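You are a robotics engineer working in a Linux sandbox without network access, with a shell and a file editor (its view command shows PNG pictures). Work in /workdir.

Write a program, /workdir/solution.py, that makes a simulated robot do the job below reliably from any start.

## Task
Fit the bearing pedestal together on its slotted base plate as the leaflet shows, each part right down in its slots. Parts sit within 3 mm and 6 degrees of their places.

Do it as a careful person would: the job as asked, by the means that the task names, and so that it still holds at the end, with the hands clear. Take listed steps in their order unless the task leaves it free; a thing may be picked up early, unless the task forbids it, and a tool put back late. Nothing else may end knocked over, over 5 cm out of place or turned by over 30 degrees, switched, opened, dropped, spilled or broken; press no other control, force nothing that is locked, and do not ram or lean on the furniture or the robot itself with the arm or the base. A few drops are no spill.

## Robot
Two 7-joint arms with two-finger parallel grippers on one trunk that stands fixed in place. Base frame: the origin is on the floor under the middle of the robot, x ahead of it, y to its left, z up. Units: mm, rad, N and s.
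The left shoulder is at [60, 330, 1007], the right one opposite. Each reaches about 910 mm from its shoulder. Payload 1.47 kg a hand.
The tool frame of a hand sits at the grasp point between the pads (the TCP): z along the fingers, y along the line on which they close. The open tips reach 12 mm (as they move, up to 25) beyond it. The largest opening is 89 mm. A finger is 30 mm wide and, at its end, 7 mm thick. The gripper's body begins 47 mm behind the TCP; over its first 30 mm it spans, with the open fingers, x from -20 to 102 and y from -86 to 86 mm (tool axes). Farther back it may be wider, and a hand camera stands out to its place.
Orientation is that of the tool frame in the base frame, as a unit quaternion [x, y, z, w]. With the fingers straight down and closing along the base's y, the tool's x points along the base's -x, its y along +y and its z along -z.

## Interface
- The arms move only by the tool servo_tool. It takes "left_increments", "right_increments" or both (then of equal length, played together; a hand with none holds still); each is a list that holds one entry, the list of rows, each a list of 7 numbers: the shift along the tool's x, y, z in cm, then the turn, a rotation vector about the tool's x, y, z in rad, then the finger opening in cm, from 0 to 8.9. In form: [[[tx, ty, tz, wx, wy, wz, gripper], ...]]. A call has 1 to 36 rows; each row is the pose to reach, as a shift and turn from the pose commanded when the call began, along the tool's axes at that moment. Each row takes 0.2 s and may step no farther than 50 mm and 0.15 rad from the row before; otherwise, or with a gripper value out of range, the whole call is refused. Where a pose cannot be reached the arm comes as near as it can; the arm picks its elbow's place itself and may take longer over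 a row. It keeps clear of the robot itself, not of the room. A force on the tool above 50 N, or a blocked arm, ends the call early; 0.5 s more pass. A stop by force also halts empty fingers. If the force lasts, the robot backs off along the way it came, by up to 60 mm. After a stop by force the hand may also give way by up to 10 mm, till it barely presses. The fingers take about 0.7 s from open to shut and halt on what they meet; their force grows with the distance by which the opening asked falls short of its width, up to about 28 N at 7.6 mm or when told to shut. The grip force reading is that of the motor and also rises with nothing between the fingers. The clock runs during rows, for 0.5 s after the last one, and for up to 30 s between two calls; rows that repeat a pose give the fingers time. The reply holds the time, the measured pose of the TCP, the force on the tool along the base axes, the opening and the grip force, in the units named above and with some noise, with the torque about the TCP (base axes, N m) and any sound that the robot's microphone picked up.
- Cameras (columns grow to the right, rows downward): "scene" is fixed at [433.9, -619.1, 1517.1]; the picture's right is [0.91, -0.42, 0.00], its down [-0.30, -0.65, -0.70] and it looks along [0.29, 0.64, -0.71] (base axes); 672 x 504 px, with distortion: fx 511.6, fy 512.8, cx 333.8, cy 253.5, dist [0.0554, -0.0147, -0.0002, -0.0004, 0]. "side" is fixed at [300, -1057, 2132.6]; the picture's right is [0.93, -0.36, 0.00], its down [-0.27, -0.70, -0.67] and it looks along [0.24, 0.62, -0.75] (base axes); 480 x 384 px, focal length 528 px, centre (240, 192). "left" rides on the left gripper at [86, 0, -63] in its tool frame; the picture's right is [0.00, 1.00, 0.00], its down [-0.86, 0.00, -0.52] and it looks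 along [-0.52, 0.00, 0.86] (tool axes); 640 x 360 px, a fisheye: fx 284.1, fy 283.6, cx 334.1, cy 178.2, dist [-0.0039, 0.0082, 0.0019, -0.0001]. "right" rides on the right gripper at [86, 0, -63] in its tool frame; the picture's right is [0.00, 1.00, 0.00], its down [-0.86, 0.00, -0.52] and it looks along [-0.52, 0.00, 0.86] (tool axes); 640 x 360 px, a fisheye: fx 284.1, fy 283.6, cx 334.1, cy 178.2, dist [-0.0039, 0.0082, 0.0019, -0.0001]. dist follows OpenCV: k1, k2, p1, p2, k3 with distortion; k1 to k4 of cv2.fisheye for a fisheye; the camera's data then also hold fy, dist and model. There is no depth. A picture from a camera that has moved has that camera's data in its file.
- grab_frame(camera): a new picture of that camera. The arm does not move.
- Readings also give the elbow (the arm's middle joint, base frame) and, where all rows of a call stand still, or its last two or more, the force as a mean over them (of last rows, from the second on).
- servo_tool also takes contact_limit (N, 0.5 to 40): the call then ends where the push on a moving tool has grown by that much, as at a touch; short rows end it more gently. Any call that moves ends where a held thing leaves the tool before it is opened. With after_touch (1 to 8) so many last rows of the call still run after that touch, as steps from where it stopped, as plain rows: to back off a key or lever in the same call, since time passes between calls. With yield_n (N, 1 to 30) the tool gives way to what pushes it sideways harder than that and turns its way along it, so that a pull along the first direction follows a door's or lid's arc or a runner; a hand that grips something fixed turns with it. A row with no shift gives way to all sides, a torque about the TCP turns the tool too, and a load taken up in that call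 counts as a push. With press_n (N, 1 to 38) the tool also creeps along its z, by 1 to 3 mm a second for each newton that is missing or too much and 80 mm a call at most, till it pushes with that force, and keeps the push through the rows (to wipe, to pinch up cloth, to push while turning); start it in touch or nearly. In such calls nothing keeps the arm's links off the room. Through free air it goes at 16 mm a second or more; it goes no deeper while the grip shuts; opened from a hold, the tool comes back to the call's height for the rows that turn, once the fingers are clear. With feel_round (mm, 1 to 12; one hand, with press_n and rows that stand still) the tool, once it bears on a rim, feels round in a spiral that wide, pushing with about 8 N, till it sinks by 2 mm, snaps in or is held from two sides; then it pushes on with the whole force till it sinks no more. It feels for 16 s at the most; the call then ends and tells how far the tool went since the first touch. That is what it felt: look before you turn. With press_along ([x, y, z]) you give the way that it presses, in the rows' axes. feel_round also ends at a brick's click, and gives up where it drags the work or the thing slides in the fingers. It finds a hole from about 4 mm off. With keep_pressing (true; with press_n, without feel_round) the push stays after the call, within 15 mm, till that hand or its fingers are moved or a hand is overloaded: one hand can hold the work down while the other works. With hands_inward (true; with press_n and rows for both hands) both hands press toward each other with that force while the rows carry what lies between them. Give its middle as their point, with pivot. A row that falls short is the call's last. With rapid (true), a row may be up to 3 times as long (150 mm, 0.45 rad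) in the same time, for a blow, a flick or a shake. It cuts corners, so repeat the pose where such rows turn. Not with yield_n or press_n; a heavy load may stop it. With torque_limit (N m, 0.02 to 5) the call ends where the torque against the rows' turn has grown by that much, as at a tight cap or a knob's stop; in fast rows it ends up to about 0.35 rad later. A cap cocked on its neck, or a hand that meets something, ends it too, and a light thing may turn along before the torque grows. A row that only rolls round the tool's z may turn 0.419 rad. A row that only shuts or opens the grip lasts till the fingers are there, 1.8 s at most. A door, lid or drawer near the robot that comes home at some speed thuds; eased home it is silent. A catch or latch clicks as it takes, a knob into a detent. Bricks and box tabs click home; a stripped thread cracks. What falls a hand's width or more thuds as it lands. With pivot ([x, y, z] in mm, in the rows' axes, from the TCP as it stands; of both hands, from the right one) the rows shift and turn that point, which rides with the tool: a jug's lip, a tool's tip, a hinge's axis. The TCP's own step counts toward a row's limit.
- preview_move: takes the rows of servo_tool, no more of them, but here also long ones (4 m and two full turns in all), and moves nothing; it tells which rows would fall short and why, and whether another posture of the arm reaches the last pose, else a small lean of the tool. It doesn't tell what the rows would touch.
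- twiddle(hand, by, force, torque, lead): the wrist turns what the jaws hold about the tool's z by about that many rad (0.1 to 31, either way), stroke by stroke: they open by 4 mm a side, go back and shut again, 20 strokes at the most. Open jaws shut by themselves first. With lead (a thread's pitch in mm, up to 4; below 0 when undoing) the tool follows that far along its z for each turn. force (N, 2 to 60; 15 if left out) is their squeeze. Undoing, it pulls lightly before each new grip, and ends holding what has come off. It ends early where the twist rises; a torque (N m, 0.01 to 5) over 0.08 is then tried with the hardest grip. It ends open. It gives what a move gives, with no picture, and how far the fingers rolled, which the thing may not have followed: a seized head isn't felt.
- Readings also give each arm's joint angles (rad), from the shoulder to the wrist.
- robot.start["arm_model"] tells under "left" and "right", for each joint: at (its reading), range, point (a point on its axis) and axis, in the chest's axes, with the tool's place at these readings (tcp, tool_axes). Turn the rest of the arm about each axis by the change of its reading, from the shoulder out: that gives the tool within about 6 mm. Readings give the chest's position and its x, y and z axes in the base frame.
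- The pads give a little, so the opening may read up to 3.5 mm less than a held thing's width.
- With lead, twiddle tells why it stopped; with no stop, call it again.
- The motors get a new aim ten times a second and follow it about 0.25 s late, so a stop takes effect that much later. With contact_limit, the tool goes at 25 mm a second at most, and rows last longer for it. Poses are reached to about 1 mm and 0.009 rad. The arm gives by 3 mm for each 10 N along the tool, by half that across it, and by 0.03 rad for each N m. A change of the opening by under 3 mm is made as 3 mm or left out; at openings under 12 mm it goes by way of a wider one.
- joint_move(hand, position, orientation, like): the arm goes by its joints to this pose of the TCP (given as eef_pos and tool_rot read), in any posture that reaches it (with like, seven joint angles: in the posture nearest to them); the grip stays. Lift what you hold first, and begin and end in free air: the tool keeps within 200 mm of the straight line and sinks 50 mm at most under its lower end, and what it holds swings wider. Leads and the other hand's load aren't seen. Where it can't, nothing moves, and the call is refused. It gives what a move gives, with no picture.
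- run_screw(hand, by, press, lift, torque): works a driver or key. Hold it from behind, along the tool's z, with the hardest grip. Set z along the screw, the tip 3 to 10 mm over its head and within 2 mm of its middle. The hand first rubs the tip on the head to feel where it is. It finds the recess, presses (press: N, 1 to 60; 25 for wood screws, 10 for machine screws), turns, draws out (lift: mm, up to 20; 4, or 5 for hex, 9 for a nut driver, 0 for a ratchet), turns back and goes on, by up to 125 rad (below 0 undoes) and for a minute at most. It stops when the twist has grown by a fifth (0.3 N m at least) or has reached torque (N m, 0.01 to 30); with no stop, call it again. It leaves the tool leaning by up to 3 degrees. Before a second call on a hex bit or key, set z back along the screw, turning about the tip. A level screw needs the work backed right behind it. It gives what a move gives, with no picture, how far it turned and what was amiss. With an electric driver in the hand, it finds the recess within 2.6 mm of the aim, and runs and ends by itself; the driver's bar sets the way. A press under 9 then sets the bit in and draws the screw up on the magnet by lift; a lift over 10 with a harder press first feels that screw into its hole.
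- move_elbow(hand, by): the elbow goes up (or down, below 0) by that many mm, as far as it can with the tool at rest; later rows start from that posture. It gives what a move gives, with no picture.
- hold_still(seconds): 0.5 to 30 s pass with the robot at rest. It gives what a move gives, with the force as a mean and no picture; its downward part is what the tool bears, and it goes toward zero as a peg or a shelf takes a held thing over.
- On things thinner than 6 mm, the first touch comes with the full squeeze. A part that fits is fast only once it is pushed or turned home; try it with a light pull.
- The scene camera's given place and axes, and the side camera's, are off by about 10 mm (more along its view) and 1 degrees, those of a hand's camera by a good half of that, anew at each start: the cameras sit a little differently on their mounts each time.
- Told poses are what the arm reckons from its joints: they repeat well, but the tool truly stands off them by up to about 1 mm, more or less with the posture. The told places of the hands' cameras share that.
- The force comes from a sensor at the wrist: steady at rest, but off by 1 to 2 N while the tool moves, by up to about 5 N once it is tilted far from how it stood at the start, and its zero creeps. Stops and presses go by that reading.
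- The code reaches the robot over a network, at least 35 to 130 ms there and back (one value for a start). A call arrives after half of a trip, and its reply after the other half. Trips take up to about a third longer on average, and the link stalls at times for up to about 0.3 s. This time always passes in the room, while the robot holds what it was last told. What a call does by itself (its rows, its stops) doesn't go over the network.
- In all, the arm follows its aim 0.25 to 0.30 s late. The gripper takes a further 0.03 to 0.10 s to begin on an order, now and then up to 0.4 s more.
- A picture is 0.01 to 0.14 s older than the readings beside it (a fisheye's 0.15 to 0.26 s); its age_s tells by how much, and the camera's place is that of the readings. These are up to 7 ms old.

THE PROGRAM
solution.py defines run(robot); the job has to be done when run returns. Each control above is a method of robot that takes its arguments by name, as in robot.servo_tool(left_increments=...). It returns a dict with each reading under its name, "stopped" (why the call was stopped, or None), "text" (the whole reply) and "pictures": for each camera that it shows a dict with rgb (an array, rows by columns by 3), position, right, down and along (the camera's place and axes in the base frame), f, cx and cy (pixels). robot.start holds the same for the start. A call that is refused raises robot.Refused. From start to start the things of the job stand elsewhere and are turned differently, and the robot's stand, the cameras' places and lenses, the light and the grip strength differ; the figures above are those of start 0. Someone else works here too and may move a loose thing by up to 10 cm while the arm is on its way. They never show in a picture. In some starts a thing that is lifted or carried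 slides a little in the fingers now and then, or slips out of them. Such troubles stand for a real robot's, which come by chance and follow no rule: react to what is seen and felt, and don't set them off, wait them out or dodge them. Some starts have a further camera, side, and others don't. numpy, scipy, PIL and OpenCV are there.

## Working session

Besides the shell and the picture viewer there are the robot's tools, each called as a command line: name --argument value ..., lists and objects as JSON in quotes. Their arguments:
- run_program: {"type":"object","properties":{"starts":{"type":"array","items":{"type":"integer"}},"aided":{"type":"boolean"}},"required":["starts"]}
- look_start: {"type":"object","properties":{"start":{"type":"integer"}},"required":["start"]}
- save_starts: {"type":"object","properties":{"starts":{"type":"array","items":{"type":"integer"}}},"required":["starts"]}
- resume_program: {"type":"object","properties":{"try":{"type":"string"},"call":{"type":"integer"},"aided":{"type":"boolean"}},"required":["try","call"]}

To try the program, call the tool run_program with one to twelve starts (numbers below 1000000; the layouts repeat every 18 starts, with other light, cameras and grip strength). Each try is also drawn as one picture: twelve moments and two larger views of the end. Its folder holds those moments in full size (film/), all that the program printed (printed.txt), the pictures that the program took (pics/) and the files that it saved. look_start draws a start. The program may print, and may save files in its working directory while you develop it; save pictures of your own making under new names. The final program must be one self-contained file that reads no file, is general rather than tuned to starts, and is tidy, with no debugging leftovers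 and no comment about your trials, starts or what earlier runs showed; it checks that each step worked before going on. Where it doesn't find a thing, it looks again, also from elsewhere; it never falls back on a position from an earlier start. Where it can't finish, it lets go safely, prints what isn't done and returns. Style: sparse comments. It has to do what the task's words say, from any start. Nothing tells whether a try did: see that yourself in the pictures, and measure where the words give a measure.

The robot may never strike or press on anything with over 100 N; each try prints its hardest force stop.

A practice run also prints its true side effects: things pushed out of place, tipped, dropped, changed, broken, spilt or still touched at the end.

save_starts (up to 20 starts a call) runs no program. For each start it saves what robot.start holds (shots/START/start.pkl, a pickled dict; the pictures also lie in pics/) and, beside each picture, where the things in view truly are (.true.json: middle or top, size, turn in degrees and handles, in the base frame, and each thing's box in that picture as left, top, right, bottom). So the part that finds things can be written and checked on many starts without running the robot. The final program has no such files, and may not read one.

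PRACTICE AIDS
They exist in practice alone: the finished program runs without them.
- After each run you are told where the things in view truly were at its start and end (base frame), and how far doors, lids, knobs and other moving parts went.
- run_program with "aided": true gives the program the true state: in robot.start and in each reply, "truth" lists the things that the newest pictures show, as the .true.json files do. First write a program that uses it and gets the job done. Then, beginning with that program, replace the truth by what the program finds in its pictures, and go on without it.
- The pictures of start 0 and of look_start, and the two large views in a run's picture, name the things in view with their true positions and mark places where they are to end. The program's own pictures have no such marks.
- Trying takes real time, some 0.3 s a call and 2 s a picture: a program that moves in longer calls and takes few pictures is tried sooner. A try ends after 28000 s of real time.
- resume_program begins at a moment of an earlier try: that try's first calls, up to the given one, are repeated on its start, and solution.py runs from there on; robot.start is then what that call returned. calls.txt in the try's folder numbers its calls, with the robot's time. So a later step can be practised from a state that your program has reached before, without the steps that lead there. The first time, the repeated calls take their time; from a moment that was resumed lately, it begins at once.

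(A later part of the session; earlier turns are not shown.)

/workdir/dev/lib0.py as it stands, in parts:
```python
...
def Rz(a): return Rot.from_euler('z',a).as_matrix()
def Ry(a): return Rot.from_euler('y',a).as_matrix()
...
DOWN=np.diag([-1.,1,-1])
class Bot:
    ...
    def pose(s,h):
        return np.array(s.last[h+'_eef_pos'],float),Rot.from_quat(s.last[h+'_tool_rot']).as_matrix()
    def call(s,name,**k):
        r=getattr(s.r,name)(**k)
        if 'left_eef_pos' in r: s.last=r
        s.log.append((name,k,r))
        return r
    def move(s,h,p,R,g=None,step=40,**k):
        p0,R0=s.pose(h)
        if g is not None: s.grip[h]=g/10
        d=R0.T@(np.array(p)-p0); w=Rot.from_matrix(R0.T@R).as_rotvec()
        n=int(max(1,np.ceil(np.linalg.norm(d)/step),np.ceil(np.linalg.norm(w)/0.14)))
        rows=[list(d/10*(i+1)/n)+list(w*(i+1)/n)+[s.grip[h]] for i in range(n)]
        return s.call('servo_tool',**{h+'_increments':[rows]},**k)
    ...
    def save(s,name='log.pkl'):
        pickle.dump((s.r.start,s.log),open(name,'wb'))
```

View /workdir/pics/l2.png

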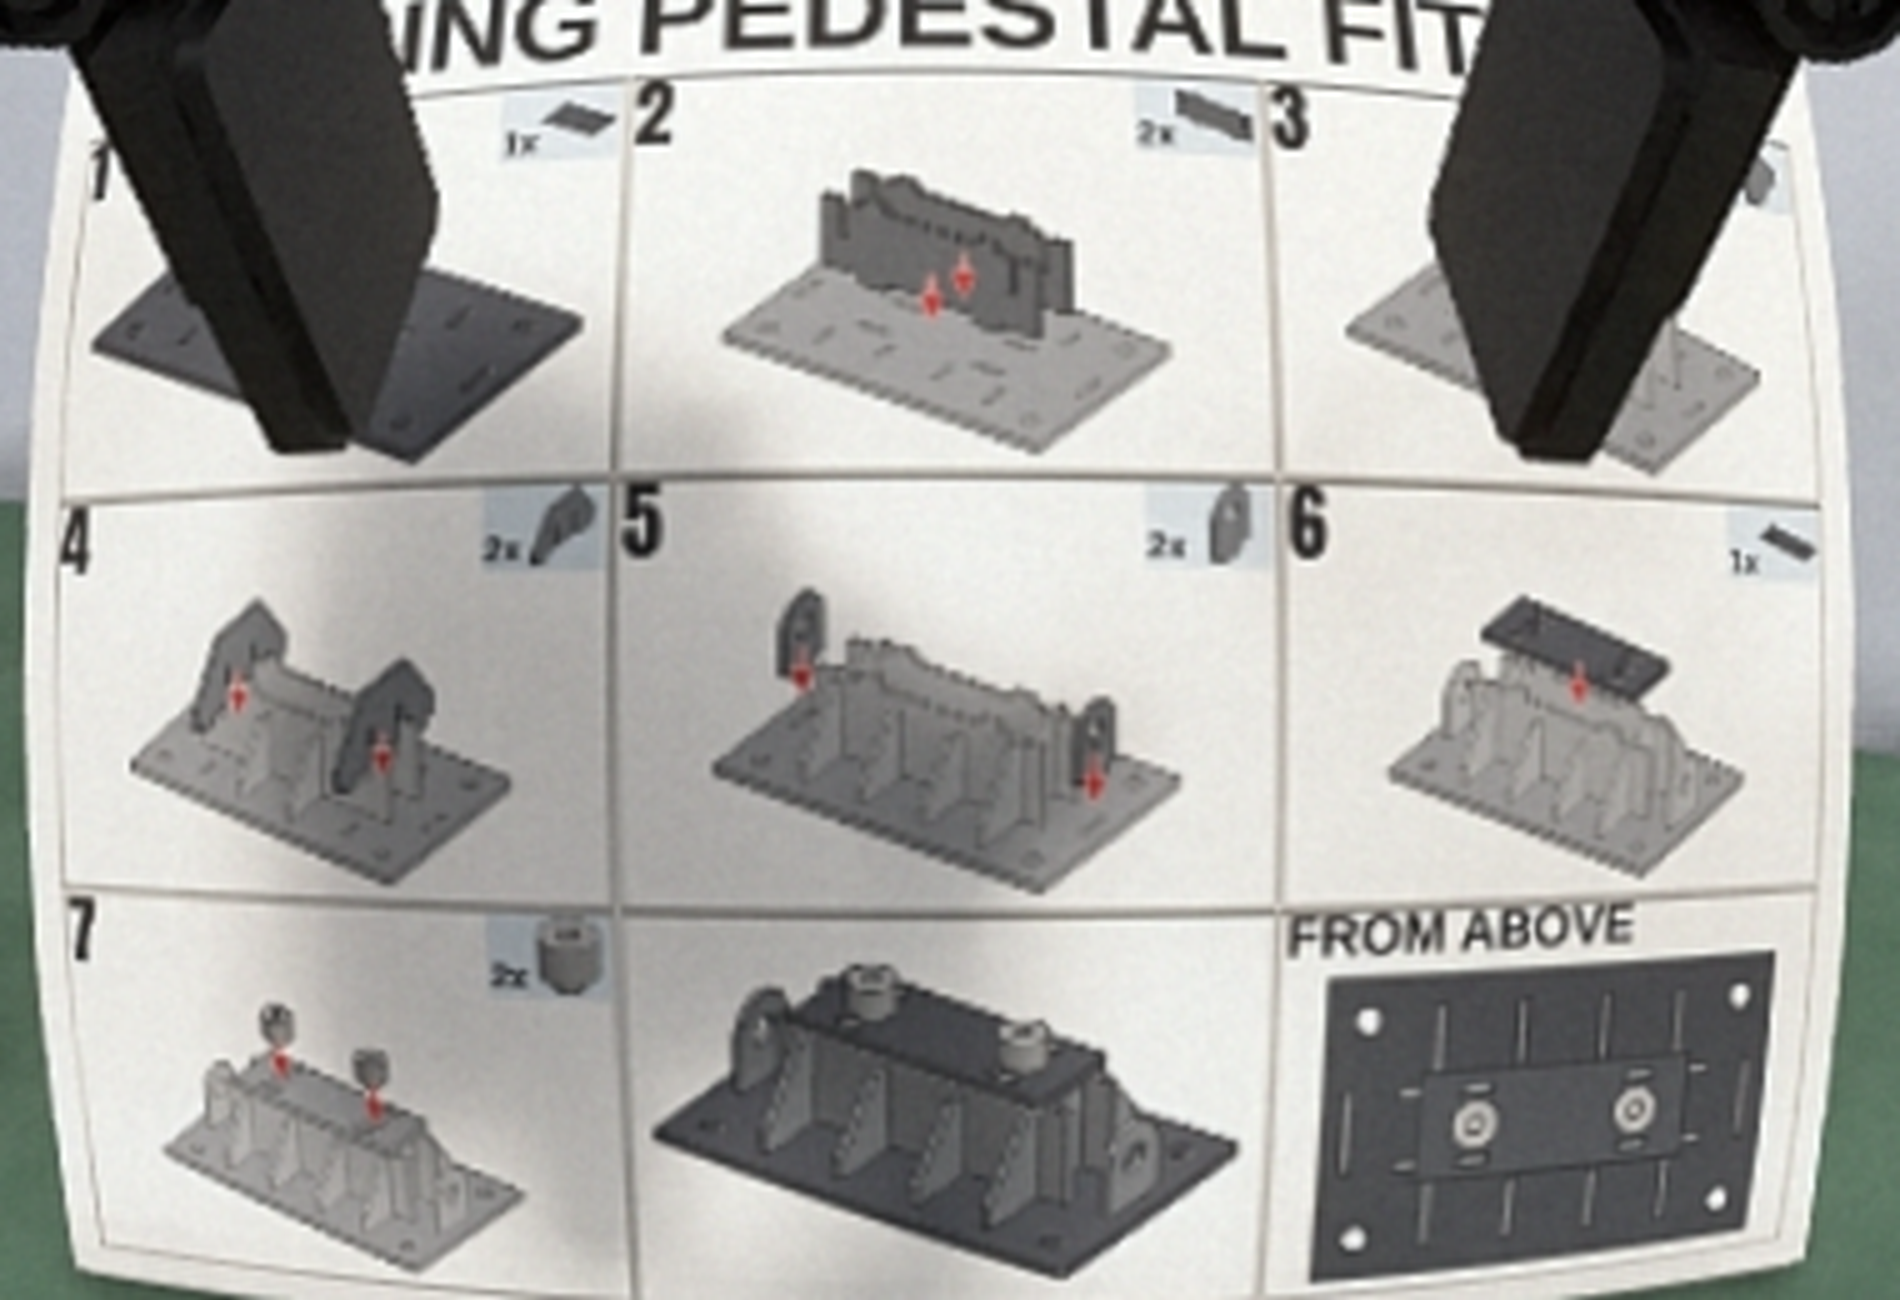

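```bash
cd /workdir; cat >> dev/lib0.py <<'E'
def skew(a): return np.array([[0,-a[2],a[1]],[a[2],0,-a[0]],[-a[1],a[0],0.]])
class Kin:
    def __init__(s,start,h):
        m=start['arm_model'][h]; c=np.array(start['chest position']); A=np.array(start['chest axes']).T
        s.at=np.array(m['at']); s.lo,s.hi=np.array(m['range']).T
        s.pt=np.array(m['point'])@A.T+c; s.ax=np.array(m['axis'])@A.T; s.ax/=np.linalg.norm(s.ax,axis=1)[:,None]
        s.tcp=A@m['tcp']+c; s.R=A@np.array(m['tool_axes']).T
        s.K=np.array([skew(a) for a in s.ax]); s.K2=s.K@s.K
    def fk(s,q):
        q=np.atleast_2d(q); n=len(q); R=np.tile(np.eye(3),(n,1,1)); t=np.zeros((n,3)); P=[];A=[]
        for i in range(7):
            P.append(R@s.pt[i]+t); A.append(R@s.ax[i])
            d=(q[:,i]-s.at[i])[:,None,None]
            Ri=np.eye(3)+np.sin(d)*s.K[i]+(1-np.cos(d))*s.K2[i]
            R=R@Ri; t=P[-1]-R@s.pt[i]
        return R@s.tcp+t,R@s.R,np.stack(P,1),np.stack(A,1)
    def ik(s,p,R,q,it=60,margin=.08):
        q=np.array(np.atleast_2d(q),float)
        for _ in range(it):
            pp,RR,P,A=s.fk(q)
            e=np.c_[(p-pp)/300,Rot.from_matrix(R@RR.transpose(0,2,1)).as_rotvec()]
            J=np.concatenate([np.cross(A,pp[:,None]-P)/300,A],2).transpose(0,2,1)
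            dq=(J.transpose(0,2,1)@np.linalg.solve(J@J.transpose(0,2,1)+2e-3*np.eye(6),e[...,None]))[...,0]
            dq/=np.maximum(1,np.abs(dq).max(1,keepdims=True)/.4)
            q=np.clip(q+dq,s.lo+margin,s.hi-margin)
        return q,np.linalg.norm(e,axis=1)*300
E
python3 - <<'E'
exec(open('/workdir/dev/lib0.py').read())
st,log=pickle.load(open('/workdir/runs/003_start0/log.pkl','rb'))
k=Kin(st,'right')
for n,a,r in log:
    p,R,P,A=k.fk(r['right_joint angles']); print(np.round(p[0]-r['right_eef_pos'],1), r['right_joint angles'],r['right_elbow'],np.round(P[0,3]), np.linalg.norm(P[0,5]-P[0,0]).round())
for h in('left','right'):
    k=Kin(st,h); p,R,P,A=k.fk(np.zeros(7)); print(h,p.round(1),R.round(2),P.round(1),A.round(2),sep='\n')
for s in range(18):
    d=pickle.load(open(f'/workdir/shots/{s}/start.pkl','rb')); print(s,d['left_joint angles'],d['right_joint angles'],[ (k,v['f'],v['cx'],v['cy']) for k,v in d['pictures'].items() if k in('left','right')])
E
```

```text
[-0.2  0.1  0.2] [2.997, -0.934, -2.152, 0.89, -0.869, 1.166, -2.831] [316.0, -323.2, 1157.8] [ 316. -323. 1158.] 630.0
[ 0.2 -0.2 -0.5] [3.061, -1.084, -1.913, 0.712, -1.147, 1.302, -2.82] [329.9, -302.0, 1128.9] [ 330. -302. 1128.] 641.0
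[-0.   0.5 -0.2] [3.063, -1.185, -1.632, 0.672, -1.431, 1.405, -2.812] [335.9, -299.0, 1113.8] [ 336. -299. 1114.] 643.0
[-0.2 -0.1 -0.3] [3.054, -1.189, -1.628, 0.679, -1.429, 1.396, -2.81] [337.0, -302.1, 1112.9] [ 337. -302. 1113.] 643.0
[ 0.3 -0.6 -0.9] [3.063, -1.194, -1.632, 0.667, -1.431, 1.393, -2.812] [337.0, -298.8, 1112.0] [ 337. -299. 1112.] 643.0
[ 0.  -0.5  0.3] [3.072, -1.197, -1.634, 0.654, -1.433, 1.391, -2.817] [336.9, -296.8, 1111.0] [ 337. -297. 1111.] 644.0
[-0.  -0.9  0. ] [3.063, -1.241, -1.529, 0.648, -1.541, 1.412, -2.827] [340.0, -298.9, 1104.0] [ 340. -299. 1104.] 644.0
[-0.5  1.1 -0. ] [3.081, -1.253, -1.539, 0.639, -1.546, 1.4, -2.82] [341.1, -294.9, 1099.8] [ 340. -294. 1100.] 644.0
[ 0.  -1.1 -0.4] [3.061, -1.267, -1.543, 0.667, -1.553, 1.375, -2.806] [342.0, -300.0, 1095.9] [ 342. -300. 1096.] 643.0
[ 0.2 -0.1  0. ] [3.068, -1.306, -1.552, 0.607, -1.557, 1.34, -2.864] [346.0, -298.0, 1084.9] [ 346. -298. 1085.] 645.0
left
[[ -41.   330.2 1889.2]]
[[[-1.  0.  0.]
  [-0. -1.  0.]
  [ 0.  0.  1.]]]
[[[  60.   330.1 1006.9]
  [  60.   330.1 1006.9]
  [  60.   330.1 1299.9]
  [ 112.5  330.1 1299.9]
  [  35.   330.1 1642.4]
  [  35.   330.1 1642.4]
  [ -41.   330.1 1739.4]]]
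[[[ 0.  0. -1.]
  [-0.  1.  0.]
  [ 0. -0. -1.]
  [-0.  1. -0.]
  [-0.  0. -1.]
  [-0.  1.  0.]
  [-0. -0. -1.]]]
right
[[ -41.2 -329.8 1889.1]]
[[[-1. -0. -0.]
  [ 0. -1.  0.]
  [-0.  0.  1.]]]
[[[  60.  -329.9 1006.9]
  [  60.  -329.9 1006.9]
  [  60.  -329.9 1299.9]
  [ 112.5 -329.9 1299.9]
  [  35.  -329.9 1642.3]
  [  35.  -329.9 1642.3]
  [ -41.1 -329.9 1739.3]]]
[[[ 0.  0.  1.]
  [ 0.  1.  0.]
  [-0.  0.  1.]
  [ 0.  1. -0.]
  [ 0.  0.  1.]
  [ 0.  1. -0.]
  [-0.  0.  1.]]]
0 [-0.602, 0.131, -0.054, 1.738, 0.007, 1.274, 2.485] [1.295, -0.721, -0.737, 2.18, -0.459, 1.539, -2.429] [('right', 284.1, 334.1, 178.2), ('left', 284.1, 334.1, 178.2)]
1 [1.218, -0.595, -0.887, 2.136, -0.454, 1.424, -2.648] [-0.435, 0.131, -0.234, 1.723, 0.031, 1.29, 2.468] [('right', 284.1, 334.1, 178.2), ('left', 284.1, 334.1, 178.2)]
2 [0.712, -0.148, -0.211, 2.018, -0.033, 1.269, -2.628] [1.693, -0.824, -1.147, 2.135, -0.738, 1.463, -2.334] [('right', 284.1, 334.1, 178.2), ('left', 284.1, 334.1, 178.2)]
3 [0.682, -0.276, -0.255, 2.169, -0.073, 1.239, -2.679] [-0.48, 0.131, -0.239, 1.721, 0.035, 1.295, 2.414] [('right', 284.1, 334.1, 178.2), ('left', 284.1, 334.1, 178.2)]
4 [0.679, -0.291, -0.246, 2.025, -0.072, 1.4, -2.688] [1.442, -0.503, -0.848, 2.084, -0.375, 1.414, -2.423] [('right', 284.1, 334.1, 178.2), ('left', 284.1, 334.1, 178.2)]
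5 [0.494, -0.03, 0.061, 2.007, 0.002, 1.162, -2.587] [1.806, -0.674, -1.517, 1.874, -0.689, 1.368, -2.669] [('right', 284.1, 334.1, 178.2), ('left', 284.1, 334.1, 178.2)]
6 [0.503, 0.035, 0.098, 1.951, -0.005, 1.155, -2.538] [1.168, -0.483, -0.944, 2.096, -0.396, 1.36, -2.772] [('right', 284.1, 334.1, 178.2), ('left', 284.1, 334.1, 178.2)]
7 [0.66, -0.379, -0.274, 2.155, -0.103, 1.353, -2.716] [1.496, -0.386, -0.876, 1.963, -0.295, 1.433, -2.445] [('right', 284.1, 334.1, 178.2), ('left', 284.1, 334.1, 178.2)]
8 [0.681, -0.267, -0.253, 2.173, -0.068, 1.23, -2.679] [1.407, -0.525, -0.853, 2.18, -0.398, 1.344, -2.423] [('right', 284.1, 334.1, 178.2), ('left', 284.1, 334.1, 178.2)]
9 [0.688, -0.284, -0.257, 2.098, -0.073, 1.321, -2.681] [-0.468, 0.131, -0.239, 1.714, 0.031, 1.3, 2.429] [('right', 284.1, 334.1, 178.2), ('left', 284.1, 334.1, 178.2)]
10 [-0.335, -0.278, -0.45, 2.213, -0.131, 1.183, 2.421] [-0.328, 0.157, -0.363, 1.834, 0.061, 1.161, 2.431] [('right', 284.1, 334.1, 178.2), ('left', 284.1, 334.1, 178.2)]
11 [0.469, -0.059, 0.058, 2.07, 0.002, 1.131, -2.615] [1.377, -0.59, -0.785, 2.091, -0.407, 1.499, -2.428] [('right', 284.1, 334.1, 178.2), ('left', 284.1, 334.1, 178.2)]
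12 [0.555, -0.119, -0.047, 1.974, -0.005, 1.285, -2.63] [1.375, -0.588, -1.216, 2.117, -0.571, 1.3, -2.749] [('right', 284.1, 334.1, 178.2), ('left', 284.1, 334.1, 178.2)]
13 [-0.733, -0.25, -0.056, 2.218, -0.014, 1.171, 2.361] [1.429, -0.503, -0.822, 2.025, -0.361, 1.48, -2.433] [('right', 284.1, 334.1, 178.2), ('left', 284.1, 334.1, 178.2)]
14 [0.688, -0.257, -0.237, 1.99, -0.061, 1.401, -2.674] [1.403, -0.545, -0.801, 2.049, -0.382, 1.496, -2.431] [('right', 284.1, 334.1, 178.2), ('left', 284.1, 334.1, 178.2)]
15 [0.557, -0.11, -0.044, 1.995, -0.007, 1.258, -2.628] [1.257, -0.344, -0.932, 2.087, -0.286, 1.276, -2.704] [('right', 284.1, 334.1, 178.2), ('left', 284.1, 334.1, 178.2)]
16 [0.695, -0.248, -0.243, 2.025, -0.059, 1.361, -2.669] [-0.979, -0.269, 0.131, 2.115, 0.037, 1.29, 2.279] [('right', 284.1, 334.1, 178.2), ('left', 284.1, 334.1, 178.2)]
17 [0.686, -0.244, -0.244, 2.152, -0.063, 1.229, -2.672] [1.78, -0.585, -1.501, 1.881, -0.606, 1.351, -2.697] [('right', 284.1, 334.1, 178.2), ('left', 284.1, 334.1, 178.2)]
```

```bash
cd /workdir; cat >> dev/lib0.py <<'E'
CAMP=np.array([86,0,-63.]); CAMA=np.array([-0.518,0,0.855])
def viewpose(target,dist,az,el):
    R=Rz(np.radians(az))@Ry(-np.radians(58.8-el))@DOWN
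    return np.array(target)-R@CAMA*dist-R@CAMP,R
def jgo(b,h,p,R):
    k=Kin(b.r.start,h); rng=np.random.default_rng(0)
    q0=np.array(b.last[h+'_joint angles'])
    seeds=np.array([0,0,0,1.5,0,1.2,0])+rng.uniform(-1,1,(40,7))*[1,.4,.5,.5,.5,.5,3]
    q,e=k.ik(p,R,seeds)
    ok=e<.5
    if not ok.any(): print('no ik',h,p); return None
    q=q[ok]; c=q[:,2]**2+q[:,4]**2+.05*((q-q0)**2).sum(1)
    try: return b.call('joint_move',hand=h,position=list(map(float,p)),orientation=list(map(float,Rot.from_matrix(R).as_quat())),like=list(map(float,q[c.argmin()])))
    except b.r.Refused as e: print('refused',h,p,e)
E
cat dev/lib0.py > solution.py; cat >> solution.py <<'E'
def run(robot):
    b=Bot(robot)
    T={}
    for t in robot.start['truth']: T.setdefault(t['name'],[]).append(t)
    print(T)
    def v(h,c,d,az,el):
        p,R=viewpose(c,d,az,el)
        r=jgo(b,h,p,R)
        if r is None: return
        print(h,np.round(p),r[h+'_eef_pos'],r['stopped'],r['time'],r[h+'_joint angles'])
        b.call('hold_still',seconds=.5)
        b.call('grab_frame',camera=h)
    def up(h):
        p,R=b.pose(h); b.move(h,[p[0],p[1],max(p[2],950)],R)
    jgo(b,'right',np.array([400,-450,1000.]),Rz(.5)@DOWN)
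    c=[509,54,748]
    for az in (13,103,193,283): v('left',c,190,az,85)
    for az in (13,103,193,283): v('left',c,210,az,55)
    up('left')
    w=np.mean([t['centre'] for t in T['long web plate']],0)
    for az,el,d in ((-10,35,230),(-10,60,220),(170,40,240),(-100,60,220),(80,60,220),(-10,88,200)): v('left',w,d,az,el); up('left')
    w=np.mean([t['centre'] for t in T['lifting lug']],0)
    for az,el,d in ((-100,35,200),(80,35,200),(-10,80,190)): v('left',w,d,az,el); up('left')
    w=T['top plate'][0]['centre']
    for az,el,d in ((-23,70,170),(67,80,170),(157,70,170)): v('left',w,d,az,el); up('left')
    w=[576,234,752]
    for az,el,d in ((20,30,190),(0,80,190)): v('left',w,d,az,el); up('left')
    jgo(b,'left',np.array([400,450,1000.]),Rz(-.5)@DOWN)
    for az in (13,103,193,283): v('right',c,190,az,85)
    for az in (13,103,283): v('right',c,210,az,55)
    up('right')
    w=np.mean([t['centre'] for t in T['cross rib']],0)
    for az,el,d in ((-115,35,200),(65,45,200),(-25,80,190),(-25,50,190)): v('right',w,d,az,el); up('right')
    w=np.mean([t['centre'] for t in T['gusset']],0)
    for az,el,d in ((65,35,210),(-115,55,200),(-25,80,190)): v('right',w,d,az,el); up('right')
    b.save()
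E
```

```text
(no output)
```

run_program --starts '[17]' --aided true

```text
start 17: the program ran to its end; ended at 184 s after 124 calls; force stops 0; side effects: none; picture: runs/004_start17/film.png
truly, at the start (base frame, mm): slotted base plate middle [509.0, 54.0, 744.0], turned 13.0 degrees; long web plate middle [664.0, 386.0, 788.0], turned -100.0 degrees; cross rib middle [599.0, -150.0, 784.0], turned -25.0 degrees; lifting lug middle [570.0, 485.0, 780.0], turned -10.0 degrees; round boss middle [745.0, 360.0, 752.0], turned 149.0 degrees; long web plate middle [615.0, 395.0, 788.0], turned -100.0 degrees; cross rib middle [578.0, -197.0, 784.0], turned -25.0 degrees; lifting lug middle [561.0, 435.0, 780.0], turned -10.0 degrees; round boss middle [576.0, 234.0, 752.0], turned -136.0 degrees; gusset middle [592.0, -270.0, 779.0], turned -25.0 degrees; gusset middle [567.0, -325.0, 779.0], turned -25.0 degrees; gusset middle [513.0, -234.0, 779.0], turned 155.0 degrees; gusset middle [488.0, -288.0, 779.0], turned 155.0 degrees; top plate middle [403.0, 386.0, 754.0], turned -113.0 degrees; small parts board middle [561.0, -234.0, 749.0], turned -115.0 degrees; plate rest middle [425.0, 313.0, 748.0], turned -117.0 degrees
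truly, at the end (base frame, mm): slotted base plate middle [509.0, 54.0, 744.0], turned 13.0 degrees; long web plate middle [664.0, 386.0, 788.0], turned -100.0 degrees; cross rib middle [599.0, -150.0, 784.0], turned -25.0 degrees; lifting lug middle [570.0, 485.0, 780.0], turned -10.0 degrees; round boss middle [745.0, 360.0, 752.0], turned 149.0 degrees; long web plate middle [615.0, 395.0, 788.0], turned -100.0 degrees; cross rib middle [578.0, -197.0, 784.0], turned -25.0 degrees; lifting lug middle [561.0, 435.0, 780.0], turned -10.0 degrees; round boss middle [576.0, 234.0, 752.0], turned -136.0 degrees; gusset middle [592.0, -270.0, 779.0], turned -25.0 degrees; gusset middle [567.0, -325.0, 779.0], turned -25.0 degrees; gusset middle [513.0, -234.0, 779.0], turned 155.0 degrees; gusset middle [488.0, -288.0, 779.0], turned 155.0 degrees; top plate middle [403.0, 386.0, 754.0], turned -113.0 degrees; small parts board middle [561.0, -234.0, 749.0], turned -115.0 degrees; plate rest middle [425.0, 313.0, 748.0], turned -117.0 degrees
-0.056, 1.084, 1.288]
left [635. 366. 914.] [635.0, 365.4, 913.6] None 58.2 [-0.127, 0.405, 0.07, 1.662, -0.007, 1.082, -1.806]
no ik left [676.25835771 384.01850977 890.86191435]
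left [576. 519. 872.] [575.7, 518.5, 871.3] None 64.9 [-0.504, 0.555, 0.028, 1.559, 0.325, 1.304, 0.787]
left [555. 401. 872.] [555.3, 401.0, 871.4] None 70.6 [0.019, 0.188, -0.024, 2.145, -0.569, 0.815, -1.358]
left [590. 456. 877.] [589.2, 455.7, 877.5] None 78.5 [-0.101, 0.625, -0.106, 1.403, -0.072, 1.461, 2.787]
left [416. 381. 835.] [415.7, 380.2, 835.0] None 82.9 [-0.08, -0.023, -0.012, 2.457, -0.119, 0.883, 2.733]
left [414. 412. 832.] [413.8, 411.5, 831.2] None 92.0 [-0.199, 0.063, -0.171, 2.381, 0.332, 0.99, -2.567]
left [390. 391. 835.] [390.1, 391.8, 835.1] None 97.1 [-0.073, -0.309, -0.161, 2.833, 0.143, 0.463, -0.757]
left [521. 214. 833.] [520.5, 213.4, 833.0] None 101.7 [0.367, 0.101, -0.11, 2.461, -1.052, 0.309, -1.562]
left [600. 234. 849.] [600.1, 234.0, 849.6] None 106.2 [0.086, 0.693, 0.094, 1.368, 0.0, 1.449, -2.974]
no ik right [540.92407383  61.37025318 842.71584756]
right [502.  86. 843.] [501.6, 86.4, 842.5] None 117.6 [1.026, 0.853, -0.22, 1.173, -0.204, 1.41, 2.265]
right [477.  47. 843.] [477.0, 46.3, 842.8] None 121.0 [1.047, 0.307, -0.3, 2.196, -0.522, 0.298, 1.026]
right [516.  22. 843.] [516.9, 22.2, 843.1] None 126.0 [0.222, 0.454, 0.346, 1.92, 0.452, 0.705, -1.606]
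right [479.  47. 863.] [479.4, 47.2, 863.6] None 129.1 [0.698, 0.386, 0.049, 1.859, -0.066, 0.845, -2.585]
right [516.  24. 863.] [515.9, 24.6, 863.0] None 136.1 [0.668, 0.443, -0.031, 1.766, 0.094, 0.906, 1.927]
right [502.  84. 863.] [502.1, 84.0, 863.0] None 141.6 [0.723, 0.581, 0.065, 1.534, -0.106, 1.063, -0.965]
right [ 614. -119.  876.] [613.7, -120.6, 875.7] None 145.3 [0.55, 0.805, -0.143, 1.129, -0.162, 1.534, -0.668]
right [ 570. -212.  885.] [570.5, -212.2, 885.1] None 151.5 [0.176, 0.192, -0.01, 2.094, 0.295, 0.742, 1.969]
right [ 611. -184.  881.] [610.5, -183.4, 880.9] None 159.8 [0.042, 0.682, 0.194, 1.318, 0.098, 1.449, -2.522]
right [ 564. -162.  880.] [564.0, -162.2, 880.5] None 163.8 [0.363, 0.232, -0.009, 2.044, -0.148, 0.764, -2.246]
right [ 511. -341.  876.] [510.7, -341.2, 876.2] None 170.9 [0.136, 0.017, -0.305, 2.353, 0.613, 0.757, 1.391]
right [ 550. -257.  886.] [550.5, -256.6, 885.9] None 176.9 [0.234, 0.208, -0.068, 2.021, -0.051, 0.955, -0.939]
right [ 562. -290.  876.] [561.9, -289.5, 876.1] None 181.9 [-0.031, 0.463, 0.049, 1.662, 0.14, 1.351, -2.742]
```

```bash
cd /workdir; cat > dev/sheet.py <<'E'
import sys,glob,cv2,numpy as np,os
def sheet(fs,out,cols=3,sc=1):
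    ims=[]
    for f in fs:
        im=cv2.imread(f); im=cv2.resize(im,(int(640*sc),int(360*sc)) if im.shape[0]==360 else (int(640*sc),int(360*sc)),interpolation=cv2.INTER_CUBIC)
        cv2.putText(im,os.path.basename(f)[:-4],(5,20),0,.6,(0,255,255),2); ims.append(im)
    while len(ims)%cols: ims.append(ims[0]*0)
    cv2.imwrite(out,np.vstack([np.hstack(ims[i:i+cols]) for i in range(0,len(ims),cols)]))
if __name__=='__main__':
    d=sys.argv[1]; fs=[f for f in sorted(glob.glob(d+'/pics/*.png')) if not os.path.basename(f).startswith('000')]
    a,b=int(sys.argv[2]),int(sys.argv[3]); print(len(fs)); sheet(fs[a:b],sys.argv[4] if len(sys.argv)>4 else 'pics/s.png')
E
python3 dev/sheet.py runs/004_start17 0 12 pics/s.png;python3 dev/sheet.py runs/004_start17 12 24 pics/s2.png;python3 dev/sheet.py runs/004_start17 24 36 pics/s3.png
```

```text
33
33
33
```

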